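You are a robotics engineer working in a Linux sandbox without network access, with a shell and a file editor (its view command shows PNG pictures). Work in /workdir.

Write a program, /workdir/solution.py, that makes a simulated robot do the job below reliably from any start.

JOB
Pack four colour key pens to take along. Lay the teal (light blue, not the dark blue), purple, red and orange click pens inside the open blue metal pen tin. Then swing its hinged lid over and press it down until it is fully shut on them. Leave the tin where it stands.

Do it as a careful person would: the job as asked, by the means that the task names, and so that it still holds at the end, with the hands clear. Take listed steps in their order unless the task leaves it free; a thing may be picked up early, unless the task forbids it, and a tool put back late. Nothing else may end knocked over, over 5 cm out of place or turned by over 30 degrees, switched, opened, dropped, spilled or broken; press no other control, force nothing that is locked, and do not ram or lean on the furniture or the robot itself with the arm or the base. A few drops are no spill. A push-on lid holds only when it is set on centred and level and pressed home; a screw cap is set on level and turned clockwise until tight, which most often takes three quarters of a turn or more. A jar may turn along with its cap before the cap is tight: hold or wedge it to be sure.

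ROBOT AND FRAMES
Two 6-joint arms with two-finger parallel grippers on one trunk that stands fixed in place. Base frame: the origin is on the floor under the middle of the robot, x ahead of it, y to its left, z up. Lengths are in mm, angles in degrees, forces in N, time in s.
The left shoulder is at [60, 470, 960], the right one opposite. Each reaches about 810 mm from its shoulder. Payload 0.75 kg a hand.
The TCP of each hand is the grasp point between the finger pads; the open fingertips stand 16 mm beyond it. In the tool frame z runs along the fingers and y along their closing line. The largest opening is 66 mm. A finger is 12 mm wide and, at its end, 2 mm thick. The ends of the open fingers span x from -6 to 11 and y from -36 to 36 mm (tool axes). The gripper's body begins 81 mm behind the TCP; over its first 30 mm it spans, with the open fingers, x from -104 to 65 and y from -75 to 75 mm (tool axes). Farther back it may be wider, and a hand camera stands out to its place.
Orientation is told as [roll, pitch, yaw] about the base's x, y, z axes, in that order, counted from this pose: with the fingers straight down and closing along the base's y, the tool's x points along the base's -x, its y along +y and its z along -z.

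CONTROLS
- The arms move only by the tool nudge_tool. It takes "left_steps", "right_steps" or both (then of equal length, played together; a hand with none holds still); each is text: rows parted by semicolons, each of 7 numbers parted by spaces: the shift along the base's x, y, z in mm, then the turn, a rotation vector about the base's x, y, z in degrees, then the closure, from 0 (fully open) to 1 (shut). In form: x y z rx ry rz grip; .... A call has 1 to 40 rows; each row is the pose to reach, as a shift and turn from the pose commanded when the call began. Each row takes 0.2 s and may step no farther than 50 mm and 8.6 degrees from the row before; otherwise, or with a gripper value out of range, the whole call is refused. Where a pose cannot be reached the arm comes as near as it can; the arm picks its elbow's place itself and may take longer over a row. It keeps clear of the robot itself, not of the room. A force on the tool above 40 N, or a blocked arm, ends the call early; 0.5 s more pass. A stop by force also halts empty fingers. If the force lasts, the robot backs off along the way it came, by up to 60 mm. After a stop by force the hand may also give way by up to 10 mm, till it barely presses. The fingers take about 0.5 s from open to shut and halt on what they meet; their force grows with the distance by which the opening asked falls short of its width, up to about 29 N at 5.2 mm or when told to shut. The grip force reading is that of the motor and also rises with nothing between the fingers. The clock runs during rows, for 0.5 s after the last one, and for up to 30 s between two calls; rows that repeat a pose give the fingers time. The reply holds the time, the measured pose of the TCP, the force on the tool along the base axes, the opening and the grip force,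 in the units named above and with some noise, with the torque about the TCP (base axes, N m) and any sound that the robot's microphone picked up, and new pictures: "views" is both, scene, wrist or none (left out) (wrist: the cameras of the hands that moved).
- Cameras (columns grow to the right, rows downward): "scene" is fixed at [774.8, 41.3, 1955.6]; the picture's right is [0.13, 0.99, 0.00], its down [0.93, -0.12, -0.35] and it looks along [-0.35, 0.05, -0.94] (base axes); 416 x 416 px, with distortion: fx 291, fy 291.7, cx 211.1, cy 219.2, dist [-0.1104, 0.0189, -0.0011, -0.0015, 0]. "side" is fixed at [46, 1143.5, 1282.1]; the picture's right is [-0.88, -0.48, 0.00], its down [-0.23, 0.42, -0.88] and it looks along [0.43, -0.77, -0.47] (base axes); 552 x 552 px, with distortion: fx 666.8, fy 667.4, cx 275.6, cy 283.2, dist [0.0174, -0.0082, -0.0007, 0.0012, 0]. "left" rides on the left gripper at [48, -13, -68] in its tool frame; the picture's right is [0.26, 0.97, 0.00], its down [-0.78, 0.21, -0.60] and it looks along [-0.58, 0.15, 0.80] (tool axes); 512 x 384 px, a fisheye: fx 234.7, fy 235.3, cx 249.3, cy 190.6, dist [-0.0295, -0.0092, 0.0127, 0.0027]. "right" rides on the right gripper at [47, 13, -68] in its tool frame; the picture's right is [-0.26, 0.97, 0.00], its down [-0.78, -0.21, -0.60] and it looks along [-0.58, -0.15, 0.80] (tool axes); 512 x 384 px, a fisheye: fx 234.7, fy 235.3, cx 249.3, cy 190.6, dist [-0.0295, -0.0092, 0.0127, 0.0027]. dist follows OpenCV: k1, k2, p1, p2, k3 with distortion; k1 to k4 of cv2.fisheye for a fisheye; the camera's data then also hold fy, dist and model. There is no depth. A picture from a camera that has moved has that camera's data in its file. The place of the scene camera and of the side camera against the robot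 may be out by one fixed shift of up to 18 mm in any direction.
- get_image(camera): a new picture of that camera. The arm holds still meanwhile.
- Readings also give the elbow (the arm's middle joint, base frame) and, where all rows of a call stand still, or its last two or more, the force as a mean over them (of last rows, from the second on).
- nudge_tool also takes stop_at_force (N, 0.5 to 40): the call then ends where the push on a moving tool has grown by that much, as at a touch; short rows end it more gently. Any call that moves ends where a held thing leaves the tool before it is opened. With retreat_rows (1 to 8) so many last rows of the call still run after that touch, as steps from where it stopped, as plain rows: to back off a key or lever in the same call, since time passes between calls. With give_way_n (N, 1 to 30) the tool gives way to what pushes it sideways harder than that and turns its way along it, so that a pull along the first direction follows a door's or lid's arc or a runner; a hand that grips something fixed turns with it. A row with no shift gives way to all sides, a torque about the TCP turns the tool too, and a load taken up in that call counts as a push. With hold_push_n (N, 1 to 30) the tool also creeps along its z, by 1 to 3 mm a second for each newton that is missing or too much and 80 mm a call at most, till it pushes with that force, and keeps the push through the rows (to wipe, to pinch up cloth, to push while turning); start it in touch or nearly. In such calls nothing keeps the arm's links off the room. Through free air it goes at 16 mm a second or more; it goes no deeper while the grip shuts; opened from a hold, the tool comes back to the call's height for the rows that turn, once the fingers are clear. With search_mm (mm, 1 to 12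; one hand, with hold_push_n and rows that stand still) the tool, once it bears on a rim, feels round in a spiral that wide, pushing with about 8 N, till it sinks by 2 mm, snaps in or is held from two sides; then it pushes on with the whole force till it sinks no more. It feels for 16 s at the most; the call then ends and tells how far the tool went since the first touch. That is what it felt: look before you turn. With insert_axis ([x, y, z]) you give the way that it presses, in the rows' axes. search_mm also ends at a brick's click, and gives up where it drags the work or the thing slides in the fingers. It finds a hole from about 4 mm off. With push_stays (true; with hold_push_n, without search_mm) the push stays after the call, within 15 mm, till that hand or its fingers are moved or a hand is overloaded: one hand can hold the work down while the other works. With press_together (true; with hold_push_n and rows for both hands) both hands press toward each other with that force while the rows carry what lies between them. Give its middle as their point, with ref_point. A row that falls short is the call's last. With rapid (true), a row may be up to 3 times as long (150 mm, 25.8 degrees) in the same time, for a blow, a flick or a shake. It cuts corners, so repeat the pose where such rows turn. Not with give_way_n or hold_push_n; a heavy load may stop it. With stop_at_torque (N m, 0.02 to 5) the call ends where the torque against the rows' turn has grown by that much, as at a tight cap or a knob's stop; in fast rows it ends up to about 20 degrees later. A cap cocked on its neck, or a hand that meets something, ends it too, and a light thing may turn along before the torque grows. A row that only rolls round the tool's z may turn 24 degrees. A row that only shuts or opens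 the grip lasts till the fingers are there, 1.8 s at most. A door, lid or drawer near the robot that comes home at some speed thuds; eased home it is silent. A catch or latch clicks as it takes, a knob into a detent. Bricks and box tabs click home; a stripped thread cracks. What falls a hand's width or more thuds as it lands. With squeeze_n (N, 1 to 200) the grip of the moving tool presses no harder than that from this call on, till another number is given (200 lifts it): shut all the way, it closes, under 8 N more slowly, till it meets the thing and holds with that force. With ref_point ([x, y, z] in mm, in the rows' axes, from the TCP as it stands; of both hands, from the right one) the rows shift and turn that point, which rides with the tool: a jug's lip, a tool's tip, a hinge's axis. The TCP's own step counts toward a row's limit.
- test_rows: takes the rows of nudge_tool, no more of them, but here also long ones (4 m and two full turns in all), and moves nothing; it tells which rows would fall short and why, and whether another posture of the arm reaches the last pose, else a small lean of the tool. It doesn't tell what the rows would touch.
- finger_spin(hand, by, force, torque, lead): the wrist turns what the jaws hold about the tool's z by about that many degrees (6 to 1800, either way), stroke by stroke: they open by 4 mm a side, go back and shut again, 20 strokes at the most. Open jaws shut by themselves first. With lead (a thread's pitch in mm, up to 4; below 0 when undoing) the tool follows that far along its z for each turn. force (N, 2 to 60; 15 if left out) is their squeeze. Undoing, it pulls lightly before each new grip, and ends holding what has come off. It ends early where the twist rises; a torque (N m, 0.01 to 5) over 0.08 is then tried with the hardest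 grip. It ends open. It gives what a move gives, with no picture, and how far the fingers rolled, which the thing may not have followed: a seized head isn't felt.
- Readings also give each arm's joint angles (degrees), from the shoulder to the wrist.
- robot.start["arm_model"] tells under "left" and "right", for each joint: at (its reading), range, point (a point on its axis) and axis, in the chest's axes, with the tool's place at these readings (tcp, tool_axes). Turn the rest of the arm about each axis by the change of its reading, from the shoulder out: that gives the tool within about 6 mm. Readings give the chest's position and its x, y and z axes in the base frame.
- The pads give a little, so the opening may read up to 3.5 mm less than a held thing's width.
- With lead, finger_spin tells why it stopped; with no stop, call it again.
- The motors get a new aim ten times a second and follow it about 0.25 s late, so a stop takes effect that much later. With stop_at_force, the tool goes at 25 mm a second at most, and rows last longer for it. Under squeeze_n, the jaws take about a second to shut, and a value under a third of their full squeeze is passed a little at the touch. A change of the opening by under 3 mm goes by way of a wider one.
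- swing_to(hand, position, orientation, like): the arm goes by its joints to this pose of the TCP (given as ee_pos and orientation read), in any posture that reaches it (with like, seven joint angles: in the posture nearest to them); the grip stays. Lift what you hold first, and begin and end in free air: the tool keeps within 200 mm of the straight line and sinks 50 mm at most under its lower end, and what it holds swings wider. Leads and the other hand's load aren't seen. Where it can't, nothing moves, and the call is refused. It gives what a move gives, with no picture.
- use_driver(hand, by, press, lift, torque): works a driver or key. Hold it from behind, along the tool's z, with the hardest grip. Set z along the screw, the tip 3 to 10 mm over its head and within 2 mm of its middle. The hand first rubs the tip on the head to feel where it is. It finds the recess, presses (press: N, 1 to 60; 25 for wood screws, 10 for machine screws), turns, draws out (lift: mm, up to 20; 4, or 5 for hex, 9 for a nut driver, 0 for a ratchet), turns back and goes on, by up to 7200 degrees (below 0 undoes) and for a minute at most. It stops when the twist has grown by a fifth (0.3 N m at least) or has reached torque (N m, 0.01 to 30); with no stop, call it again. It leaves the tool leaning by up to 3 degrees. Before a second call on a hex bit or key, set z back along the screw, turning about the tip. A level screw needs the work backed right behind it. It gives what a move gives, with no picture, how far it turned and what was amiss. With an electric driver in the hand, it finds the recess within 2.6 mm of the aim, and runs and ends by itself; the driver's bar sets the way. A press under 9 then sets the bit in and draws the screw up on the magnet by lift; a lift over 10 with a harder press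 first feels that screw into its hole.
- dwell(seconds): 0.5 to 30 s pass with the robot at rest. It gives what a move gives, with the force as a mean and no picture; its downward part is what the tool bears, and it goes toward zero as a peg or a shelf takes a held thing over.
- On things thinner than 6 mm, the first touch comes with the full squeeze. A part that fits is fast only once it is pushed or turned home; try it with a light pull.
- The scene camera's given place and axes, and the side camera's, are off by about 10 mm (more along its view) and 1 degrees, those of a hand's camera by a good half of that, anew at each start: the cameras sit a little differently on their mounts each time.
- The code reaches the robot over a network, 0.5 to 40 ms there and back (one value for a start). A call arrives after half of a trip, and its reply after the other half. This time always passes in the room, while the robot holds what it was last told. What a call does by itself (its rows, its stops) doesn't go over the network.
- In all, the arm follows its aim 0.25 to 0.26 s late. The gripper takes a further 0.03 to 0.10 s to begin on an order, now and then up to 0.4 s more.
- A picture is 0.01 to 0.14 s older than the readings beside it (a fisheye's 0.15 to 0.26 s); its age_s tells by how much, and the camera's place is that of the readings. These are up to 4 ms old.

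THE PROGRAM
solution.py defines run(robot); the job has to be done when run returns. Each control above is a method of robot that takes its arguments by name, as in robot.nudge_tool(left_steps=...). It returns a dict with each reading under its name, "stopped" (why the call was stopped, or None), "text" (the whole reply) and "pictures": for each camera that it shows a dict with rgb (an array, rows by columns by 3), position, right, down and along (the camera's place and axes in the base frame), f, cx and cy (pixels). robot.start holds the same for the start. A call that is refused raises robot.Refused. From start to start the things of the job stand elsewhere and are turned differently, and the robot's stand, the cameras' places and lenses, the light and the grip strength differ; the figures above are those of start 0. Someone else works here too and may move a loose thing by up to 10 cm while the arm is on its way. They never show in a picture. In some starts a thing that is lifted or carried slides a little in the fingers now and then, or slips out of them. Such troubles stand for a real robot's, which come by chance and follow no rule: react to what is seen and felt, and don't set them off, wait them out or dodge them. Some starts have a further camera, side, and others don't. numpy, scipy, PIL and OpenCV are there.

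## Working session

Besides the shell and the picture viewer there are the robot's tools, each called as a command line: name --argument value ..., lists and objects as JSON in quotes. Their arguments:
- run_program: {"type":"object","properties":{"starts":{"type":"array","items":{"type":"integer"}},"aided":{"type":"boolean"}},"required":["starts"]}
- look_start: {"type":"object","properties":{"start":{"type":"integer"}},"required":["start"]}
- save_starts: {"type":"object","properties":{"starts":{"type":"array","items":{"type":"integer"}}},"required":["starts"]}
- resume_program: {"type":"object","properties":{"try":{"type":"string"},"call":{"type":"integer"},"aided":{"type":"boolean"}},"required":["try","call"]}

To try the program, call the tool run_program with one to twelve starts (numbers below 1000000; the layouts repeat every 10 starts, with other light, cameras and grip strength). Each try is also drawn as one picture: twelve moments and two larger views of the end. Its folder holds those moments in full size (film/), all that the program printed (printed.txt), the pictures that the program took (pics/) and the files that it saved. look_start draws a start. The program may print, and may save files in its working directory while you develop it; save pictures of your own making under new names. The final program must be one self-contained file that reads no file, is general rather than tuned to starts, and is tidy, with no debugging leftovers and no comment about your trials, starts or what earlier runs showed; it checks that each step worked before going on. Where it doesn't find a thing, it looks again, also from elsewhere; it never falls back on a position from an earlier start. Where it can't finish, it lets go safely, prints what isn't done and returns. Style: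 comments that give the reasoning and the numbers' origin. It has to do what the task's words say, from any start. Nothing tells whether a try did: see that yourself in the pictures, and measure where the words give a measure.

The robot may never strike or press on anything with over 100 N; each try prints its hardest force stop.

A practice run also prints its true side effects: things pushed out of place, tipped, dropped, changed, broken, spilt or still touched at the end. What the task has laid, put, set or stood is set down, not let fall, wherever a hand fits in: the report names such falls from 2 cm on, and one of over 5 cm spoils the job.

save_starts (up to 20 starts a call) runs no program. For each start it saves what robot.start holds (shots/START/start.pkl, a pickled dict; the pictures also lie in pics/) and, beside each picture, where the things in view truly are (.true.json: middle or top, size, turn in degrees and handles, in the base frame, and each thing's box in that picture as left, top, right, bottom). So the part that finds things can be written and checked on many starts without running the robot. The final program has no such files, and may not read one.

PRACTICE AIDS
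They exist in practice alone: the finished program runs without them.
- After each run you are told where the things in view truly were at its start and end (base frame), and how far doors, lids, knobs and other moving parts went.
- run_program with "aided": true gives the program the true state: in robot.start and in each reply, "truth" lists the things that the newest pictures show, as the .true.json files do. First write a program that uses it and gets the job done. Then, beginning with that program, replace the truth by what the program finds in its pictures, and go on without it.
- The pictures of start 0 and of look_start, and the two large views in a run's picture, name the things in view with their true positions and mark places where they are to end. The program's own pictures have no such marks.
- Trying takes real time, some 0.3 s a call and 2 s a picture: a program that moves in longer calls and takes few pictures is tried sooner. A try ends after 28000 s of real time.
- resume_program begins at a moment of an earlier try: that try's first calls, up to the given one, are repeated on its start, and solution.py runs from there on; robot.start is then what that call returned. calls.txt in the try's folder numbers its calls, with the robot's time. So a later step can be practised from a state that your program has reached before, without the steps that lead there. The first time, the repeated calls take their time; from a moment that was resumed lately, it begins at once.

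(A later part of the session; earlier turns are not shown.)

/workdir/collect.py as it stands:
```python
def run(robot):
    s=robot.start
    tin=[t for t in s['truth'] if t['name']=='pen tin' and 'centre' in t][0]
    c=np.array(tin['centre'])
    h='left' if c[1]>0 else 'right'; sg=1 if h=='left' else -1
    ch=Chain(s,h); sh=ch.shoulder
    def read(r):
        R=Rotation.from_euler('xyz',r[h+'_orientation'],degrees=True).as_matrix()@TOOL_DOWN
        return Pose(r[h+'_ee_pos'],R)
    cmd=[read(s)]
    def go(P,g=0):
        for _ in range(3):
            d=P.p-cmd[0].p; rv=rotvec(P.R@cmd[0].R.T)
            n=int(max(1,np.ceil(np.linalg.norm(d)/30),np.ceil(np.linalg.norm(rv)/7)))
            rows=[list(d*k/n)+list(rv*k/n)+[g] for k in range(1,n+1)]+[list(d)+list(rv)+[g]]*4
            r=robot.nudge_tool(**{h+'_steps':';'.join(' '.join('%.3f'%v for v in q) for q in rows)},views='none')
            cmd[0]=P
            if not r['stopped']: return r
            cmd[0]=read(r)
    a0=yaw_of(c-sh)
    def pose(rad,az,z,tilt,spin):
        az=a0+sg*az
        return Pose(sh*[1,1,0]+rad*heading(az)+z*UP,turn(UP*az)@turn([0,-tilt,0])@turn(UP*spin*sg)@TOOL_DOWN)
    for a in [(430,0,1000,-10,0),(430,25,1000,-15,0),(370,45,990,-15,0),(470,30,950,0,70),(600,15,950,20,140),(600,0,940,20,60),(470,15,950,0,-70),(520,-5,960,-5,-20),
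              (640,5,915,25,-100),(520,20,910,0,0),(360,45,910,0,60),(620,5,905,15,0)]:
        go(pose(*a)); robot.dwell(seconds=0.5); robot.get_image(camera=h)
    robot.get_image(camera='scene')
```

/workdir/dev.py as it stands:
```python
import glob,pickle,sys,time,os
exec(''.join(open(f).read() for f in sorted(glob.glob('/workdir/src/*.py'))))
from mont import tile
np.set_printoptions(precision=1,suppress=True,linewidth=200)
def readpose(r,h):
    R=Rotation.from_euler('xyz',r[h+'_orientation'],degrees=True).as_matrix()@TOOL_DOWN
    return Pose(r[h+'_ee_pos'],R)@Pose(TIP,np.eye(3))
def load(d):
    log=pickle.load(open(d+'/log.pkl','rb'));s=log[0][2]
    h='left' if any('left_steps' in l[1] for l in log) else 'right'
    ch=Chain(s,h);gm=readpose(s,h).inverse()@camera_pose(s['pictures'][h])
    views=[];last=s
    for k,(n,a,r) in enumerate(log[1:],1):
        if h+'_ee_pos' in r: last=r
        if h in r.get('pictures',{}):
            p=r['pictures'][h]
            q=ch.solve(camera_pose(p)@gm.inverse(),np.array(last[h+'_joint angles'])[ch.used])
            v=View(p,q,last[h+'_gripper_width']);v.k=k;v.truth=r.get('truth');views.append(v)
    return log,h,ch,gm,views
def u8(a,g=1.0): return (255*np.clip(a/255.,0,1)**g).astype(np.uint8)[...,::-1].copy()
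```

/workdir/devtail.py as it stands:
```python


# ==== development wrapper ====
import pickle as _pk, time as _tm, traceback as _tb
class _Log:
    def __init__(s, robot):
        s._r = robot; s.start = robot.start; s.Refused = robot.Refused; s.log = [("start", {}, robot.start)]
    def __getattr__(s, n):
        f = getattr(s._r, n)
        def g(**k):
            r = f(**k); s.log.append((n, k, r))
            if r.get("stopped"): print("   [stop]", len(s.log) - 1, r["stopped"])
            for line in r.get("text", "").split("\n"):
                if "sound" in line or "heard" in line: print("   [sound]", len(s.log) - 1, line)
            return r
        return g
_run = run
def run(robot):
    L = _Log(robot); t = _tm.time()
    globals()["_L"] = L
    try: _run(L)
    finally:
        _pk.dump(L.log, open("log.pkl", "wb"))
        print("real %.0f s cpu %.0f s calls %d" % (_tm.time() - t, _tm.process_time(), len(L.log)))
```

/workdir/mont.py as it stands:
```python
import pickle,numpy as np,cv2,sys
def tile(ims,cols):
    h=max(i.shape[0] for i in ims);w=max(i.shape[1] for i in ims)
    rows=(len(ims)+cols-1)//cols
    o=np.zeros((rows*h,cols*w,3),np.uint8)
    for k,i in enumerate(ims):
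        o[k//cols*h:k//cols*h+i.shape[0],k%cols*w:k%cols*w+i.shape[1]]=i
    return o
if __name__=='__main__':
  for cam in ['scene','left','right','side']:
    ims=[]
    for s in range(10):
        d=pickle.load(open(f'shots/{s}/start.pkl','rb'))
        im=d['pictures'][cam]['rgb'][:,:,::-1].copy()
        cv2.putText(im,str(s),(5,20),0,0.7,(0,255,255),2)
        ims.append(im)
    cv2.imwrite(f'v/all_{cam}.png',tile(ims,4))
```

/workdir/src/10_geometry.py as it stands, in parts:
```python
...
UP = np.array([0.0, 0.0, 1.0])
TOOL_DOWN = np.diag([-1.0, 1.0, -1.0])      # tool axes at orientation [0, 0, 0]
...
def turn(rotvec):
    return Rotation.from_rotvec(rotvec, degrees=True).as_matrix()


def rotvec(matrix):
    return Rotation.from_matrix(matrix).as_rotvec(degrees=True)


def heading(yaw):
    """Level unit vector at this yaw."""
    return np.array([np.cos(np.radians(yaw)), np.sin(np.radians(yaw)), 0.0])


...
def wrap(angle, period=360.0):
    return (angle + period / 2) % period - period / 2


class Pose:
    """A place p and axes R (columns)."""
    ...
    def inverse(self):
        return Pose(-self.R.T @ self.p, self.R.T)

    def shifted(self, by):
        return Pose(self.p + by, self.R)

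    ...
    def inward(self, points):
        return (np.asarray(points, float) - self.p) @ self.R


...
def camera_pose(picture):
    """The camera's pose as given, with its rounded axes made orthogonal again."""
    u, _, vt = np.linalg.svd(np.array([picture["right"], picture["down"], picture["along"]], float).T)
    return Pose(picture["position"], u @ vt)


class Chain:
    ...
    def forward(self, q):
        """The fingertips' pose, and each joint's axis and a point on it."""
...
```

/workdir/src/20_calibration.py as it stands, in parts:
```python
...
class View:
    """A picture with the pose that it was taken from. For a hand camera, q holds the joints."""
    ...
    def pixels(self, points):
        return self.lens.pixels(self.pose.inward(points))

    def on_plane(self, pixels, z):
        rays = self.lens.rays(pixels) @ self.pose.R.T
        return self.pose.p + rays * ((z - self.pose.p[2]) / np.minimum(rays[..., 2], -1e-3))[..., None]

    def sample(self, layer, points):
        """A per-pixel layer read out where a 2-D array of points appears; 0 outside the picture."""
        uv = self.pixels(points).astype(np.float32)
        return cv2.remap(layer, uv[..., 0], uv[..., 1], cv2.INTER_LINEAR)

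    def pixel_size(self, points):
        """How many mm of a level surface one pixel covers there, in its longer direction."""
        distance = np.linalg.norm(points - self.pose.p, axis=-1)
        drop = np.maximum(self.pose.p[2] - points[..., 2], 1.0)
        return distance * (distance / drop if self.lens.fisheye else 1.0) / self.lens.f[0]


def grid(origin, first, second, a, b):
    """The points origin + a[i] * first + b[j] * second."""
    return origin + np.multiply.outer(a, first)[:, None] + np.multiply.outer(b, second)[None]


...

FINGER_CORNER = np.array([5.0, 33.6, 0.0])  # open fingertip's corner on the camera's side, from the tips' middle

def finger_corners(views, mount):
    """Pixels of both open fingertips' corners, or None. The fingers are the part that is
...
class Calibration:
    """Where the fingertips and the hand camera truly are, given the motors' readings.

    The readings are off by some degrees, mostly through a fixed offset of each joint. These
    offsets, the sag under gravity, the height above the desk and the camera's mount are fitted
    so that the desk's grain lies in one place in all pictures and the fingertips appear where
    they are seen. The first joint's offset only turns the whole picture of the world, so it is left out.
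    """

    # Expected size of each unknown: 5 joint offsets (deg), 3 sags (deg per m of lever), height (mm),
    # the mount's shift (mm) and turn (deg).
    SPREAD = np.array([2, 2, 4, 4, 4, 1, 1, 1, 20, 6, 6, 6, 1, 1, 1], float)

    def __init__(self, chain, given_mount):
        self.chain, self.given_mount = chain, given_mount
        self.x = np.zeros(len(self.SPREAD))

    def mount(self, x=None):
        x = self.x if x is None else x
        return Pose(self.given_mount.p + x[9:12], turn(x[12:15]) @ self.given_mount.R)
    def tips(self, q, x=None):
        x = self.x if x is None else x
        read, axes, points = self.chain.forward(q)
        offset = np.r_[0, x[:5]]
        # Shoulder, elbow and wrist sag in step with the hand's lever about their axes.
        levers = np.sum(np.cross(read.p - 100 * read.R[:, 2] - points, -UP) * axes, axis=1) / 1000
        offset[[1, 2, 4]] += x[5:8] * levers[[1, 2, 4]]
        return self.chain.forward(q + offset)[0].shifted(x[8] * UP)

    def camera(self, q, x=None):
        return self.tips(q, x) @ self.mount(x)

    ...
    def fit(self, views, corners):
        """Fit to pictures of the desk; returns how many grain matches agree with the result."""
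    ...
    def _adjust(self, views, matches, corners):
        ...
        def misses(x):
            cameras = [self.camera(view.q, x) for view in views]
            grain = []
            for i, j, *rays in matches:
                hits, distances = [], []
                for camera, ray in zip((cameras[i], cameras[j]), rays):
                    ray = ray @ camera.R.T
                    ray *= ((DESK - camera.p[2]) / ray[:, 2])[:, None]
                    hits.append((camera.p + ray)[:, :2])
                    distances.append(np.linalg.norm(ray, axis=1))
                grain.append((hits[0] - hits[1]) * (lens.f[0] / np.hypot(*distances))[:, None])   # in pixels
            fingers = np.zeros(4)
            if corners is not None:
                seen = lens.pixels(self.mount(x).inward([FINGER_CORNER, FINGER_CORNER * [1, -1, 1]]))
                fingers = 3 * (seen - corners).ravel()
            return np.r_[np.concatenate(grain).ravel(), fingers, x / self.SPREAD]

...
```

View /workdir/v/a.png

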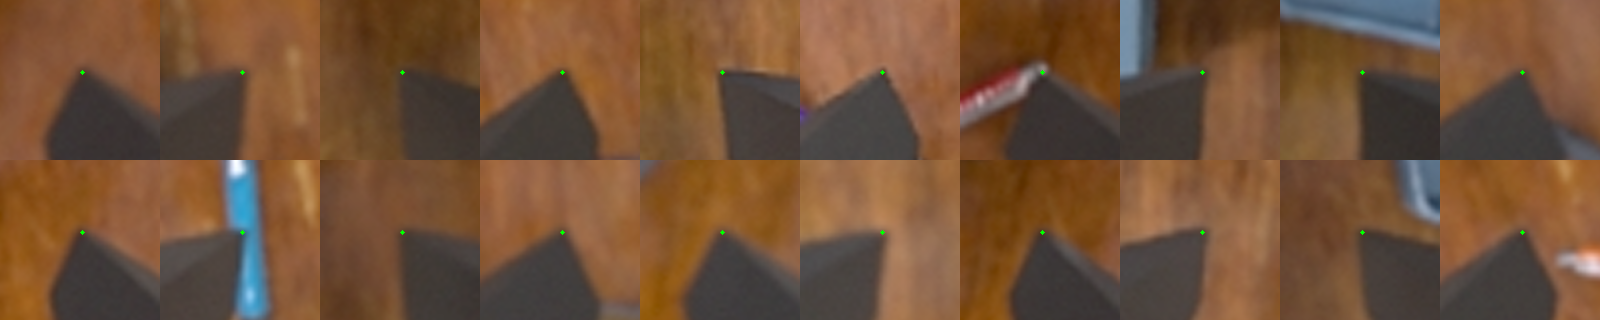

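```bash
cd /workdir; sed -i 's/FINGER_CORNER = np.array(\[5.0, 33.6, 0.0\])/FINGER_CORNER = np.array([8.0, 34.0, 0.0])/' src/20_calibration.py
cat > t2.py <<'E'
from dev import *
D={}
for s in range(10):
    log,h,ch,gm,views=load(f'runs/004_start{s}')
    cor=finger_corners(views[:8],gm)
    cal=Calibration(ch,gm)
    n=cal.fit(views[:8],cor); x8=cal.x.copy(); p8=[cal.tips(v.q) for v in views]
    n2=cal.fit(views,cor)
    d=np.array([np.r_[cal.tips(v.q).p-p.p,rotvec(cal.tips(v.q).R@p.R.T)] for v,p in zip(views,p8)])
    print(s,h,n,n2,'%.2f'%np.median(abs(cal.last)),cal.last[-4:]/3,cal.x,'8 vs 12:',np.ptp(d[:,:2],axis=0),np.abs(d[:,2:]).max(0))
    D[s]=cal.x
pickle.dump(D,open('cal004.pkl','wb'))
E
python3 t2.py
cat >> dev.py <<'E'
def load4(s):
    log,h,ch,gm,views=load(f'runs/004_start{s}')
    cal=Calibration(ch,gm);cal.x=pickle.load(open('cal004.pkl','rb'))[s]
    for v in views: v.pose=cal.camera(v.q)
    return log,h,cal,views
E
cat > t3.py <<'E'
from dev import *
out=[]
for s in range(10):
    log,h,cal,views=load4(s)
    for k in ('teal','purple','red','orange'):
        t=[t for t in log[0][2]['truth'] if t['name']==k+' click pen'][0]
        c=np.array(t['centre']);d=heading(t['yaw']);n=np.cross(UP,d)
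        def sc(v):
            uv=v.pixels(np.array([c-70*d,c,c+70*d]))
            ok=(uv[:,1]>5).all() and (uv[:,0]>40).all() and (uv[:,0]<470).all() and ((uv[:,1]<135)|((abs(uv[:,0]-256)<70)&(uv[:,1]<330))).all()
            return v.pixel_size(c)+10*(not ok)
        v=min(views,key=sc)
        out.append(u8(v.sample(v.rgb,grid(c,n,d,np.arange(-25,25,.5),np.arange(-90,90,.5)))))
cv2.imwrite('v/a.png',tile(out,4))
E
python3 t3.py
```

```text
0 left 1952 3347 0.10 [-1.2  0.4 -0.4  0.5] [ 0.3 -0.2 -0.1  1.2 -2.5  0.1 -0.3 -1.2  0.3 -0.8 -3.   2.  -0.3 -0.1 -0.2] 8 vs 12: [0.3 0.6] [0.3 0.1 0.  0. ]
1 right 2400 4039 0.12 [-0.6 -0.8 -2.5 -0.4] [-0.3  0.4 -2.9  1.2  1.7  0.2 -0.4 -0.6  0.3  6.7  1.4 -0.3  0.3 -0.  -0.5] 8 vs 12: [0.6 0.4] [0.5 0.  0.  0. ]
2 right 2575 4329 0.12 [-0.1  0.6  0.7  0.4] [-0.3  0.6  3.  -0.9 -1.1  0.3 -1.2 -1.8 -1.6 -1.4 -0.2 -5.8 -0.7 -0.1  0.5] 8 vs 12: [0.4 0.6] [0.2 0.  0.  0. ]
3 left 2193 3545 0.12 [-0.5  0.   0.6  0.3] [-0.2  0.1  1.8 -2.8  2.   0.7 -1.8 -0.8 -3.5 -4.6  8.6 -1.6 -0.1 -0.1 -0.2] 8 vs 12: [0.2 0.2] [0.4 0.  0.  0. ]
4 right 2445 4003 0.12 [ 1.3 -1.6 -1.8 -0.9] [-0.   0.2  0.9  1.  -4.7 -0.1  0.1 -0.3  0.8 -4.9 -7.9 12.9 -0.6 -0.1 -0.5] 8 vs 12: [0.6 0.8] [0.7 0.  0.1 0. ]
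5 left 1958 3477 0.13 [ 0.3 -0.2  0.5  0. ] [  0.1  -0.   -4.5   4.3  -1.3   0.4  -2.    0.3  -1.5   6.3  -2.8 -15.1  -0.9   0.9  -0.5] 8 vs 12: [0.3 0.3] [1.4 0.1 0.1 0.1]
6 right 1900 3235 0.10 [ 1.6 -1.5 -1.  -0.8] [ 0.   0.  -2.  -0.1 -3.9 -0.1 -0.7  0.3 -0.1 -0.2 -3.   1.4  0.6 -0.9  0.4] 8 vs 12: [0.3 1. ] [0.2 0.  0.1 0. ]
7 left 2314 3743 0.13 [-0.1 -0.2 -0.4 -0.2] [-0.9  0.6 -1.5 -1.8 -0.3  0.6 -1.1  0.7 -3.8 -0.3 -2.3 -0.5 -0.4  0.2 -1. ] 8 vs 12: [0.3 0.7] [0.4 0.  0.  0. ]
8 left 2428 4097 0.12 [-0.6  0.1 -1.6 -0.4] [  0.9  -1.1   0.9   0.1   1.3  -0.6   0.9  -1.1   0.3   8.2  -2.1 -10.8   0.3   0.5   0.1] 8 vs 12: [0.3 0.4] [0.4 0.  0.  0.1]
9 right 2132 3664 0.11 [-2.8  1.2 -1.2  0.5] [-0.4  0.2  1.9  0.4  0.2  0.6 -0.8 -2.6 -3.8  5.1  3.9 -6.5 -0.5 -0.5 -0.6] 8 vs 12: [0.5 0.6] [0.6 0.  0.1 0.1]
```

View /workdir/v/a.png

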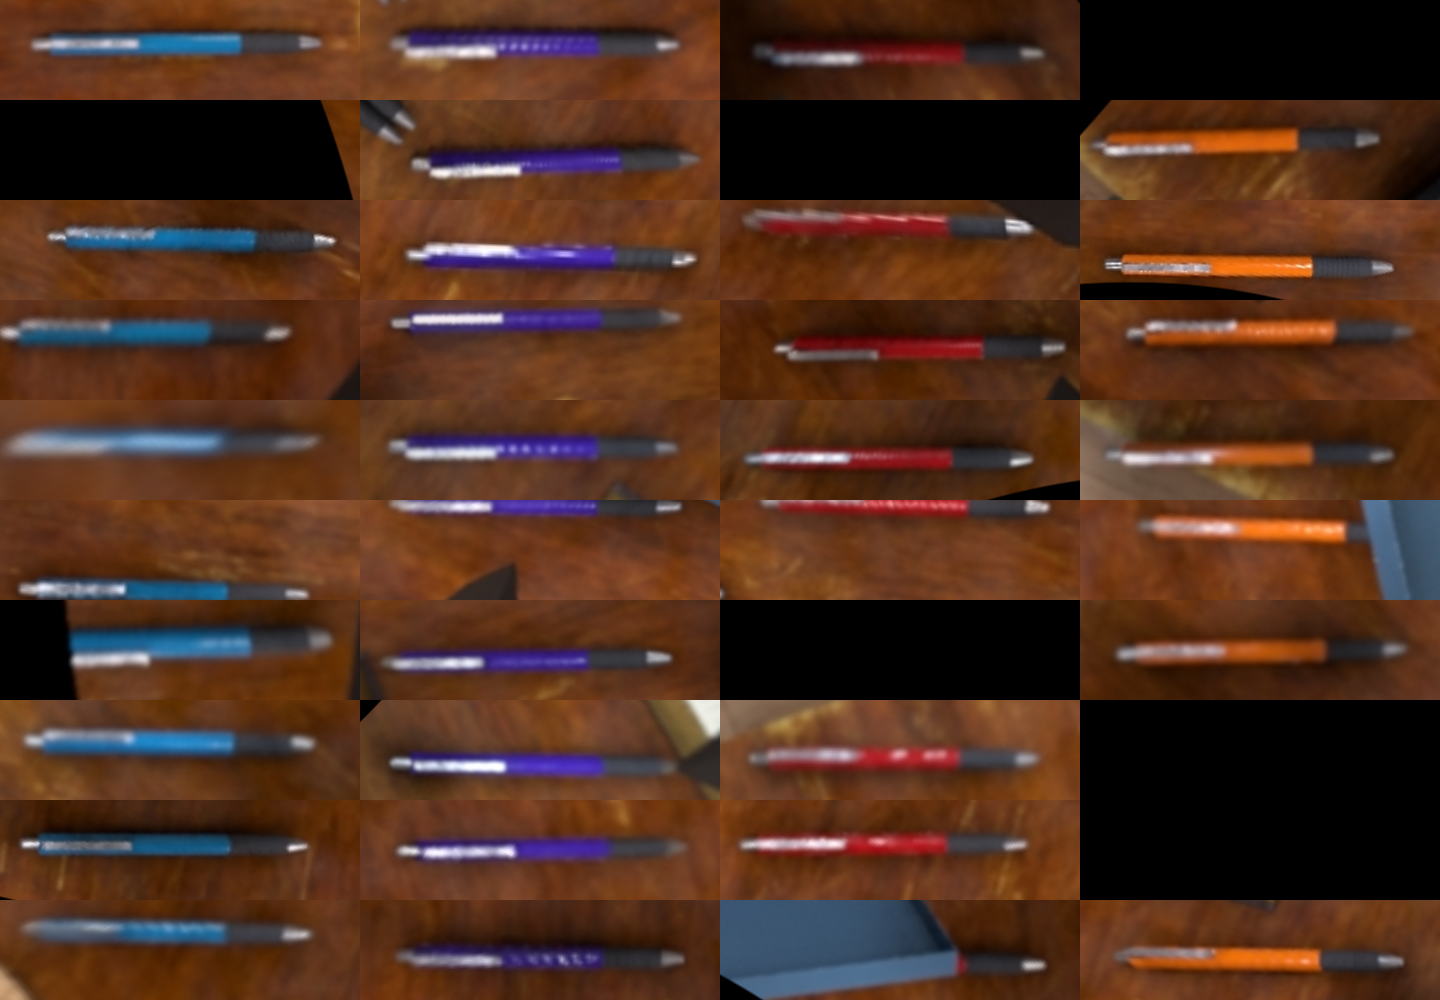

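```bash
cd /workdir; python3 - <<'E'
s=open('src/20_calibration.py').read()
s=s.replace("""    # the mount's shift (mm) and turn (deg).
    SPREAD = np.array([2, 2, 4, 4, 4, 1, 1, 1, 20, 6, 6, 6, 1, 1, 1], float)""","""    # the mount's shift (mm) and turn (deg), and the fingertips' shift on the hand (mm).
    SPREAD = np.array([2, 2, 4, 4, 4, 1, 1, 1, 20, 6, 6, 6, 1, 1, 1, 0.7, 0.7, 0.3])""")
s=s.replace("return self.chain.forward(q + offset)[0].shifted(x[8] * UP)","true = self.chain.forward(q + offset)[0]\n        return true.shifted(x[8] * UP + true.R @ x[15:18])")
s=s.replace("fingers = 3 * (seen","fingers = 5 * (seen")
open('src/20_calibration.py','w').write(s)
E
sed -i 's/cal.last\[-4:\]\/3/cal.last[-4:]\/5/' t2.py; python3 t2.py | cut -c1-200
cat > t4.py <<'E'
from dev import *
from scipy.optimize import least_squares
def hsv(rgb): return cv2.cvtColor(rgb/255.,cv2.COLOR_RGB2HSV)
G={};S={}
for s in range(10):
    log,h,cal,views=load4(s)
    T={t['name']:t for t in log[0][2]['truth'] if 'centre' in t}
    for v in views:
        for t in v.truth:
            if 'centre' in t: T[t['name']]=t
    pts=[]
    for k,f in (('teal',lambda H:(abs(H[...,0]-198)<9)&(H[...,1]>.7)),('purple',lambda H:(abs(H[...,0]-258)<12)&(H[...,1]>.55)),('red',lambda H:(abs(wrap(H[...,0]-355))<7)&(H[...,1]>.65))):
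        t=T[k+' click pen'];c=np.array(t['centre']);d=heading(t['yaw']);n=np.cross(UP,d)
        for v in views:
            g=grid(c,n,d,np.arange(-40,40,1.),np.arange(-15,25,1.))
            m=f(hsv(v.sample(v.rgb,g)))&(v.pixel_size(g)<1.6)
            if m.sum()>250: pts.append((g[m].mean(0),c,n))
    def tf(x,p): return (p-cal.chain.shoulder*[1,1,0])@turn(UP*x[2]).T+cal.chain.shoulder*[1,1,0]+[x[0],x[1],0]
    r=least_squares(lambda x:[ (tf(x,p)-c)@n for p,c,n in pts]+list(x/[15,15,1.5]*.3),np.zeros(3),loss='soft_l1')
    print(s,r.x,len(pts),'res',np.abs(r.fun[:-3]).max().round(1))
    sh=cal.chain.shoulder*[1,1,0];R=turn(UP*r.x[2]);G[s]=Pose(sh+[r.x[0],r.x[1],0]-R@sh,R)
    for k in ('teal','purple','red','orange','blue'):
        if k+' click pen' not in T: continue
        t=T[k+' click pen'];c=G[s].inward(t['centre']);d=heading(t['yaw']-r.x[2]);n=np.cross(UP,d)
        for v in views:
            g=grid(c,n,d,np.arange(-2.5,3,1.),np.arange(-12,22,1.))
            if v.pixel_size(c)>2 or v.sample(v.usable,g).min()<1: continue
            px=v.sample(v.rgb,g).reshape(-1,3)
            w=v.sample(v.rgb,grid(c,n,d,np.r_[-20:-10.,10:20.],np.arange(-12,22,1.))).reshape(-1,3)
            if np.median(px.max(1)-px.min(1))<25: continue
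            S.setdefault(k,[]).append(np.r_[hsv(np.median(px,0)[None,None]).ravel()*[1,100,255],hsv(np.median(w,0)[None,None]).ravel()*[1,100,255],s])
pickle.dump({k:(v.p,v.R) for k,v in G.items()},open('gauge004.pkl','wb'))
for k in S:
    a=np.array(S[k]);a[:,0]=(a[:,0]-np.median(a[:,0])+180)%360-180+np.median(a[:,0]);print(k,len(a));print(np.percentile(np.c_[a[:,:6],10*a[:,2]/a[:,5]],[2,10,50,90,98],axis=0))
E
python3 t4.py
```

```text
0 left 1952 3341 0.09 [ 0.  0. -0.  0.] [ 0.4 -0.3 -0.1  1.2 -2.4 -0.1 -0.  -0.9  1.2 -1.2 -3.1  2.4 -0.3 -0.2 -0.2  0.6  0.3  0.2] 8 vs 12: [0.2 0.4] [0.2 0.  0.  0. ]
1 right 2391 4041 0.12 [ 0.  -0.  -0.1  0. ] [-0.5  0.5 -2.8  1.2  1.6  0.4 -0.8 -1.  -1.   7.6  1.1 -1.2  0.4  0.  -0.4 -1.2  0.7  0. ] 8 vs 12: [0.8 0.8] [0.8 0.1 0.  0.1]
2 right 2579 4326 0.12 [ 0.  0. -0.  0.] [-0.1  0.5  3.  -1.  -1.   0.2 -0.8 -1.5 -0.5 -1.8 -0.2 -5.3 -0.7 -0.1  0.5  0.6 -0.   0.2] 8 vs 12: [0.4 0.4] [0.4 0.  0.  0. ]
3 left 2194 3549 0.12 [-0.1 -0.   0.1  0. ] [-0.2  0.   1.8 -2.8  1.9  0.7 -1.7 -1.  -3.4 -4.9  8.6 -1.1 -0.1 -0.1 -0.2  0.3 -0.1 -0.5] 8 vs 12: [0.7 0.5] [0.2 0.  0.  0. ]
4 right 2447 4005 0.11 [ 0. -0. -0.  0.] [-0.3  0.4  0.9  1.1 -4.7  0.3 -0.6 -0.5 -0.7 -4.  -7.8 11.8 -0.6 -0.  -0.5 -1.3 -0.1  0.1] 8 vs 12: [0.3 0.3] [0.4 0.  0.  0. ]
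5 left 1960 3472 0.13 [-0.1 -0.   0.1  0. ] [  0.    0.   -4.5   4.3  -1.4   0.4  -2.1   0.2  -1.7   6.4  -2.7 -15.   -0.9   0.9  -0.6  -0.1  -0.2  -0.2] 8 vs 12: [0.5 0.3] [1.2 0.1 0.1 0.1]
6 right 1885 3238 0.09 [ 0. -0. -0. -0.] [-0.3  0.3 -2.  -0.1 -3.9  0.3 -1.3 -0.2 -2.1  0.7 -2.7  0.2  0.6 -0.9  0.4 -1.3 -0.4 -0. ] 8 vs 12: [0.5 0.5] [0.2 0.  0.  0. ]
7 left 2321 3742 0.13 [-0. -0.  0.  0.] [-0.9  0.7 -1.5 -1.8 -0.3  0.7 -1.2  0.6 -4.1 -0.2 -2.5 -0.6 -0.4  0.2 -0.9 -0.1  0.2 -0.1] 8 vs 12: [0.3 0.7] [0.3 0.  0.  0. ]
8 left 2429 4099 0.11 [ 0.1  0.  -0.1 -0. ] [  0.9  -1.1   0.9   0.2   1.5  -0.5   0.8  -1.2  -0.    8.4  -2.5 -11.4   0.4   0.5   0.2  -0.2   0.8   0.3] 8 vs 12: [0.3 0.6] [0.6 0.  0.  0. ]
9 right 2132 3659 0.10 [ 0.   0.  -0.1  0.1] [-0.2  0.1  1.9  0.3 -0.   0.4 -0.3 -2.  -1.4  4.3  3.1 -5.5 -0.5 -0.5 -0.4  0.7  1.5  0.4] 8 vs 12: [0.1 0.2] [0.3 0.  0.  0. ]
0 [ 3.6 -0.1 -0. ] 8 res 0.3
1 [-0.8  3.5  0.2] 3 res 0.2
2 [-2.9 -4.6 -0.2] 2 res 0.0
3 [-13.3   2.1   0.4] 6 res 0.5
4 [ 0.4  0.2 -0.5] 6 res 0.9
5 [13.7 -2.4 -1.5] 8 res 0.4
6 [1.2 2.3 0.3] 5 res 0.4
7 [-3.8 -1.8 -0.4] 7 res 0.5
8 [-0.6 -3.5  0.4] 7 res 0.2
9 [ 3.7 -0.8 -0.6] 3 res 0.1
teal 31
[[201.1  48.2  91.2  18.   70.   70.3  12.3]
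 [201.7  65.7 121.5  20.9  70.4  76.6  15. ]
 [203.3  78.4 168.5  23.5  76.4  92.9  16.9]
 [205.7  85.1 194.4  25.3  85.7 109.7  20.1]
 [210.2  85.7 203.   25.7  90.8 119.2  20.7]]
purple 47
[[250.   55.7 109.9  19.6  64.5  71.9  13.2]
 [251.8  62.2 132.4  20.6  66.4  93.   13.5]
 [254.5  71.1 154.4  22.3  71.3 103.1  15.2]
 [256.   75.5 175.1  24.1  77.9 115.2  16.4]
 [256.3  77.5 190.6  25.2  83.  120.3  17. ]]
red 32
[[301.7  53.6 101.9  20.1  56.9  70.3  12.7]
 [357.1  68.7 122.9  20.8  63.   72.9  15.1]
 [358.   80.1 165.8  22.   75.6  91.4  18. ]
 [359.   84.9 185.   23.7  82.3 112.2  19.3]
 [365.   86.5 193.   25.4  85.2 115.2  21.2]]
blue 57
[[229.5  39.9  76.2  30.4  20.6  56.6  10.1]
 [230.6  55.6 117.8  41.3  50.9  78.6  13.3]
 [232.8  78.6 165.5  60.5  56.  108.2  15.8]
 [236.5  84.7 198.8  85.4  59.4 123.6  17.6]
 [248.   87.7 210.3  95.4  60.7 132.1  19.5]]
orange 24
[[ 21.3  75.3 152.1  19.   67.7  61.3  18.4]
 [ 21.7  77.6 168.5  19.4  68.8  72.3  19.6]
 [ 24.5  83.3 223.4  20.5  70.9 101.   23.1]
 [ 26.6  91.9 247.2  25.3  80.2 113.2  25. ]
 [ 28.   93.7 252.4  26.3  84.4 115.8  25.6]]
```

```bash
cd /workdir; cat >> dev.py <<'E'
def gauge(s): return Pose(*pickle.load(open('gauge004.pkl','rb'))[s])
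E
cat > t5.py <<'E'
from dev import *
from scipy.optimize import minimize
def rrect(x0,x1,y0,y1,r):
    a=np.radians([0,45,90]);o=[]
    for k,(x,y) in enumerate(((x1-r,y1-r),(x0+r,y1-r),(x0+r,y0+r),(x1-r,y0+r))):
        o+=[(x+r*np.cos(t+k*np.pi/2),y+r*np.sin(t+k*np.pi/2)) for t in a]
    return np.array(o)
def prism(xy,z0,z1): return np.r_[np.c_[xy,np.full(len(xy),z0)],np.c_[xy,np.full(len(xy),z1)]]
def parts(d,ang=115):
    L,W,H,r,lL,u0,u1,w0,w1,r2=d
    body=prism(rrect(-L,L,-W,W,r),0,H)
    lid=prism(rrect(-lL,lL,-u1,-u0,r2),w0,w1)@turn([-ang,0,0]).T+[0,39,25]
    return body,lid
items=[]
for s in range(10):
    log,h,cal,views=load4(s);G=gauge(s)
    t=[t for t in log[0][2]['truth'] if t['name']=='pen tin' and 'centre' in t][0]
    P=G.inverse()@Pose([t['centre'][0],t['centre'][1],760],turn(UP*t['yaw']))
    L=[]
    for v in views:
        r,g,b=np.moveaxis(v.rgb,-1,0)
        e=(np.clip((b-r)/(b+r+10)*1/0.12+0.9,-1,1))*np.clip((v.rgb.max(-1)-v.rgb.min(-1)-8)/10,0,1)*v.usable
        st=np.arange(-200,200,1.)
        g=grid(P.p+24*UP,P.R[:,0],P.R[:,1],st,st)
        E=v.sample(e.astype(np.float32),g)*(v.pixel_size(g)<2)
        if (E>0.5).sum()>12000: L.append((P.inward(v.pose.p),E,v,g))
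    items.append(L)
def polys(cam,pts,x):
    o=[]
    for p in pts:
        p=p@turn(UP*x[2]).T+[x[0],x[1],0]
        q=cam+(p-cam)*((24-cam[2])/(p[:,2]-cam[2]))[:,None]
        o.append(cv2.convexHull((((q[:,1::-1]+200)*3+1)*16).astype(np.int32)))
    return o
for L in items:
    for i,l in enumerate(L): L[i]=l+(cv2.resize(l[1],None,fx=3,fy=3),)
def score(L,d,x):
    s=0;pts=parts(d)
    for cam,E,v,g,E3 in L:
        m=np.zeros(E3.shape,np.uint8)
        for p in polys(cam,pts,x): cv2.fillConvexPoly(m,p,1,cv2.LINE_8,4)
        s+=cv2.mean(E3,m)[0]*cv2.countNonZero(m)/9
    return s
def climb(f,x,steps):
    x=np.array(x,float);b=f(x)
    for st in steps:
        imp=True
        while imp:
            imp=False
            for e in np.r_[np.eye(len(x)),-np.eye(len(x))]:
                v=f(x+st*e)
                if v>b: b=v;x=x+st*e;imp=True
    return x
d=np.array([95,37.5,24,6,96,0,77,-3,5,6.]);X=np.zeros((10,3))
for it in range(2):
    d=climb(lambda d:sum(score(L[:3],d,x) for L,x in zip(items,X)),d,(1,.4))
    X=np.array([climb(lambda x:score(L,d,x),x,(.5,.2)) for L,x in zip(items,X)])
    print(d);print(X.T)
out=[]
for s in (0,3,5,7,8,9):
    cam,E,v,g,_=items[s][-1]
    im=cv2.resize(u8(v.sample(v.rgb,g),.8),None,fx=3,fy=3)
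    for p in polys(cam,parts(d),X[s]): cv2.polylines(im,[p],True,(0,255,255),1,cv2.LINE_AA,4)
    out.append(cv2.resize(im[120:1080,350:1100],None,fx=.66,fy=.66,interpolation=cv2.INTER_AREA))
cv2.imwrite('v/a.png',tile(out,3))
E
time python3 t5.py
```

```text
[94.  35.5 25.   7.6 94.6  0.4 78.6 -7.4  3.   3.6]
[[-0.5  4.  -0.3 -0.5  1.  -1.7 -3.   0.  -0.3  3. ]
 [-1.   4.5  1.   0.2  1.4 -1.   0.1 -2.8  1.4 -2.3]
 [ 0.  -1.   0.7 -0.5 -0.3  0.3  0.1  0.3 -0.3  0. ]]
[94.6 35.5 25.   8.2 95.   0.4 78.2 -7.   3.   0.2]
[[-0.5  4.  -0.1 -0.8  1.3 -1.5 -2.8 -0.3 -0.1  3. ]
 [-1.2  4.7  1.   0.2  1.6 -1.   0.3 -2.6  1.4 -2.3]
 [ 0.  -1.   0.9 -0.5 -0.1  0.3  0.3  0.3 -0.3  0. ]]
real	0m38.748s
user	0m37.008s
sys	0m2.274s
```

View /workdir/v/a.png

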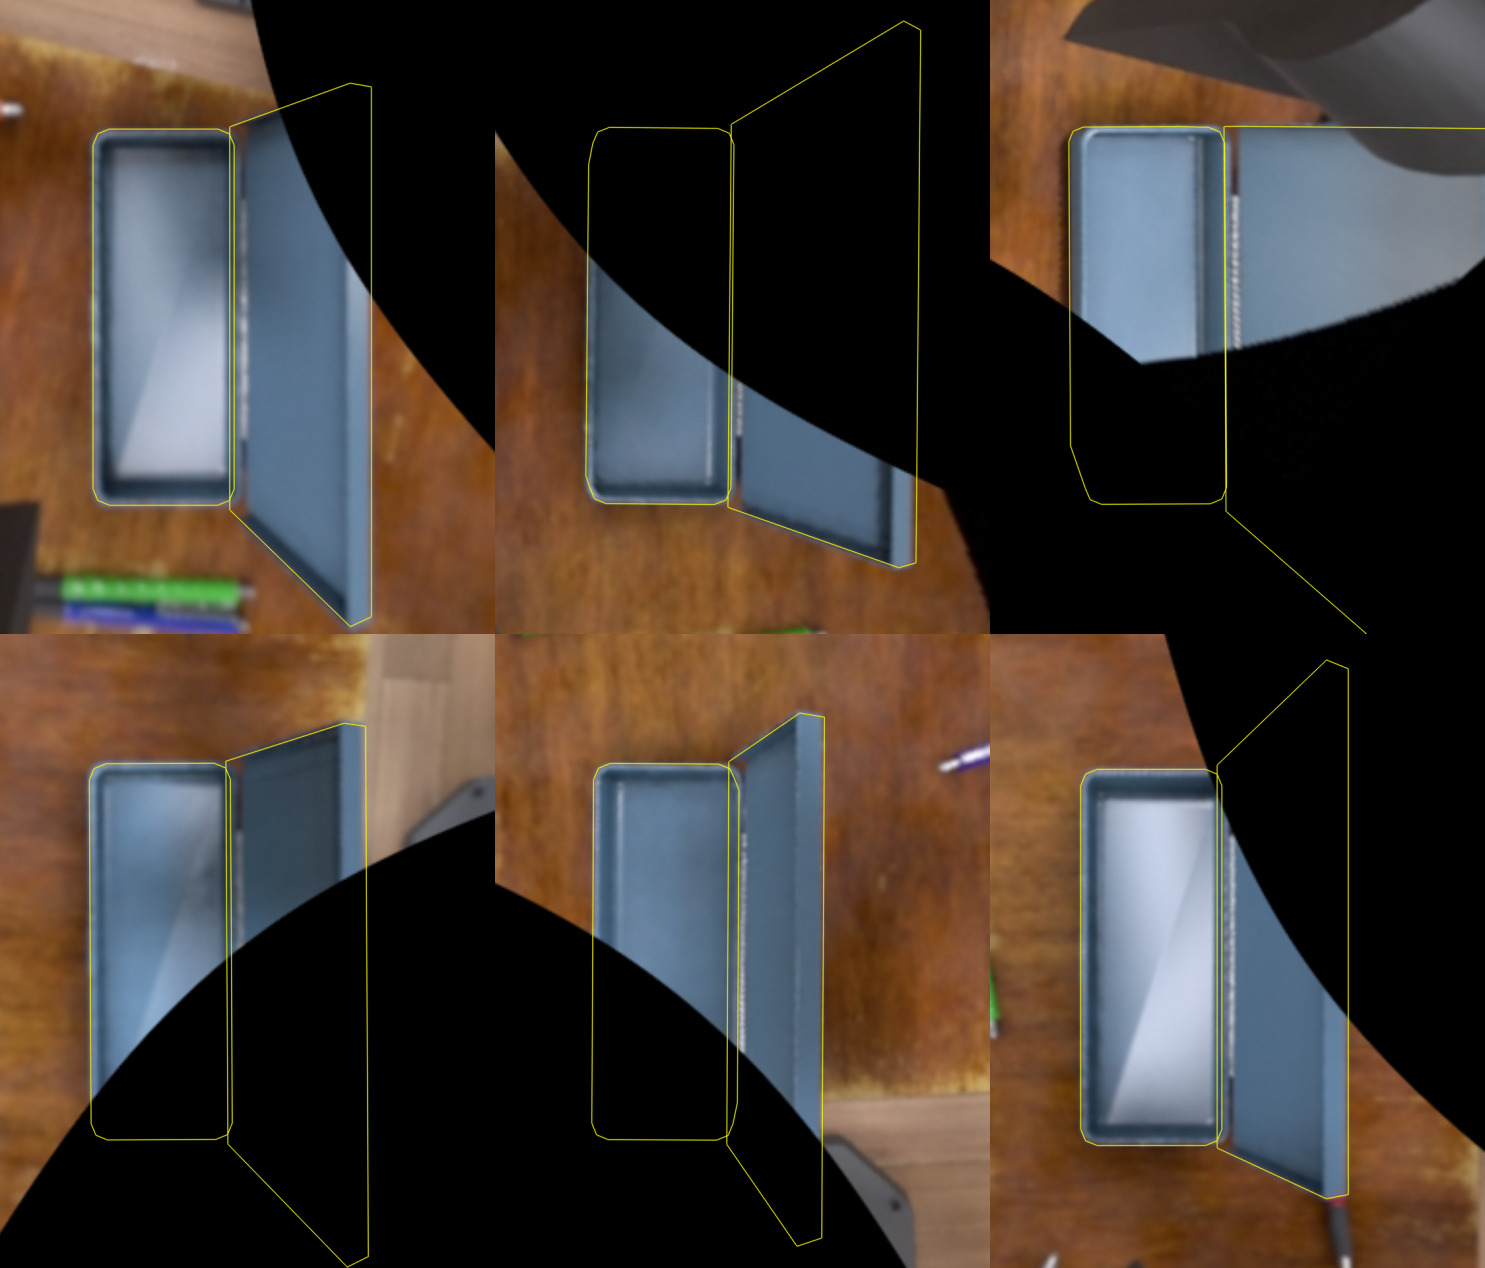

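```bash
cd /workdir; python3 - <<'E'
s=open('collect.py').read()
i=s.index("    a0=yaw_of")
s=s[:i]+"""    cam=camera_pose(s['pictures']['side'])
    p=cam.p+cam.R@np.array([0,20,470.])
    print(p)
    d=(p-cam.p)/np.linalg.norm(p-cam.p); z=-UP+d*d[2]; z/=np.linalg.norm(z)
    go(Pose([300,600,1100],TOOL_DOWN))
    for x,g in ((-d,0.85),(np.cross(z,d),0.85),(-np.cross(z,d),0.85)):
        R=np.array([x,np.cross(z,x),z]).T
        print(rotvec(R@TOOL_DOWN.T))
        go(Pose([300,700,1100],R),g);go(Pose(p+60*z,R),g); robot.dwell(seconds=0.5); robot.get_image(camera='side')
        go(Pose([300,700,1100],TOOL_DOWN),g)
"""
open('collect2.py','w').write(s)
E
cat src/10_geometry.py collect2.py devtail.py > solution.py
```

```text
(no output)
```

run_program --starts '[0]' --aided true

```text
start 0: the program ran to its end; ended at 35 s after 16 calls; force stops 0; side effects: none; picture: runs/005_start0/film.png
truly, at the start (base frame, mm): teal click pen middle [316.0, 693.0, 765.0], turned -134.0 degrees; pen tin top [559.0, 503.0, 764.0], turned 58.0 degrees; purple click pen middle [713.0, 506.0, 765.0], turned -112.0 degrees; orange click pen middle [632.0, 328.0, 765.0], turned -32.0 degrees; red click pen middle [422.0, 556.0, 765.0], turned 166.0 degrees; pen tin lid middle [511.0, 533.0, 821.0], turned to 115.0 degrees (shut 0.0, open 115.0); red pen clip middle [465.0, 546.0, 772.0], turned to -0.0 degrees (shut 0.0, open 9.0); orange pen clip middle [595.0, 352.0, 772.0], turned to -0.0 degrees (shut 0.0, open 9.0); pen tin middle [559.0, 503.0, 772.0], turned 58.0 degrees
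truly, at the end (base frame, mm): teal click pen middle [316.0, 693.0, 765.0], turned -134.0 degrees; pen tin top [559.0, 503.0, 764.0], turned 58.0 degrees; purple click pen middle [713.0, 506.0, 765.0], turned -112.0 degrees; orange click pen middle [632.0, 328.0, 765.0], turned -32.0 degrees; red click pen middle [422.0, 556.0, 765.0], turned 166.0 degrees; pen tin lid middle [511.0, 533.0, 821.0], turned to 115.0 degrees (shut 0.0, open 115.0); red pen clip middle [465.0, 546.0, 772.0], turned to -0.0 degrees (shut 0.0, open 9.0); teal pen clip middle [347.0, 725.0, 772.0], turned to -0.0 degrees (shut 0.0, open 9.0); teal pen button middle [360.0, 739.0, 765.0], slid to -0.0 (shut 0.0, open 8.0)
truly, parts that move: pen tin lid turns from 0 (shut) to 115 (open) degrees: 115 at the start, 115 to 115 on the way, 115 at the end; red pen clip turns from 0 (shut) to 9 (open) degrees: -0 at the start, -0 to -0 on the way, -0 at the end; orange pen clip turns from 0 (shut) to 9 (open) degrees: -0 at the start, -0 to -0 on the way, -0 at the end; teal pen clip turns from 0 (shut) to 9 (open) degrees: -0 at the start, -0 to -0 on the way, -0 at the end; teal pen button slides from 0 (shut) to 8 (open) mm: -0 at the start, -0 to -0 on the way, -0 at the end; left table drawer slides from 0 (shut) to 300 (open) mm: 0 at the start, 0 to 0 on the way, 0 at the end; green pen button slides from 0 (shut) to 8 (open) mm: 3.5 at the start, 3.5 to 3.5 on the way, 3.5 at the end; brown pen button slides from 0 (shut) to 8 (open) mm: -0 at the start, -0 to -0 on the way, -0 at the end
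[ 241.58718413  789.79658801 1041.39364414]
[ 16.38275136  27.77981665 -59.52655901]
[30.11223696  7.77108638 28.23616266]
[ -10.39259029   40.27032077 -146.32179745]
real 39 s cpu 1 s calls 17
```

```bash
cd /workdir; cat > t6.py <<'E'
from dev import *
log=pickle.load(open('runs/005_start0/log.pkl','rb'))
out=[]
for k,(n,a,r) in enumerate(log):
    if n=='get_image' and len(out)<2:
        v=View(r['pictures']['side']);P=readpose(log[k-1][2],'left')
        ax=P.R[:,1] if len(out)==0 else P.R[:,0]
        g=grid(P.p,P.R[:,2],ax,np.arange(-230,30,1/3),np.arange(-130,130,1/3))
        im=u8(v.sample(v.rgb,g),.6)
        for i in range(-220,30,20):
            cv2.line(im,(0,(i+230)*3),(780,(i+230)*3),(0,200,0),1);cv2.putText(im,str(i),(0,(i+230)*3),0,.4,(0,0,0))
        for i in range(-120,130,20):
            cv2.line(im,((i+130)*3,0),((i+130)*3,780),(0,200,0),1);cv2.putText(im,str(i),((i+130)*3,770),0,.4,(0,0,0))
        out.append(im)
cv2.imwrite('v/a.png',tile(out,2))
s=log[0][2]
sc=View(s['pictures']['scene']);sd=View(s['pictures']['side'])
for z in (860,870,880,890): print(z,sc.on_plane(np.array([[316.,170],[53,197],[60,124]]),z)[:,:2].tolist(),sd.on_plane(np.array([[405.,437]]),z)[:,:2],sd.on_plane(np.array([[402.,485]]),z-45)[:,:2])
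E
python3 t6.py | sed 's/\(\.[0-9]\)[0-9]*/\1/g'
```

```text
860 [[200.8, 580.5], [179.6, -561.5], [-208.2, -558.8]] [[172.9 664.6]] [[166.6 678.9]]
870 [[206.0, 575.6], [185.0, -556.0], [-199.2, -553.3]] [[169.9 676. ]] [[164.  688.9]]
880 [[211.3, 570.6], [190.5, -550.5], [-190.3, -547.8]] [[166.9 687.3]] [[161.5 698.8]]
890 [[216.5, 565.7], [195.9, -545.0], [-181.3, -542.4]] [[163.9 698.7]] [[158.9 708.8]]
```

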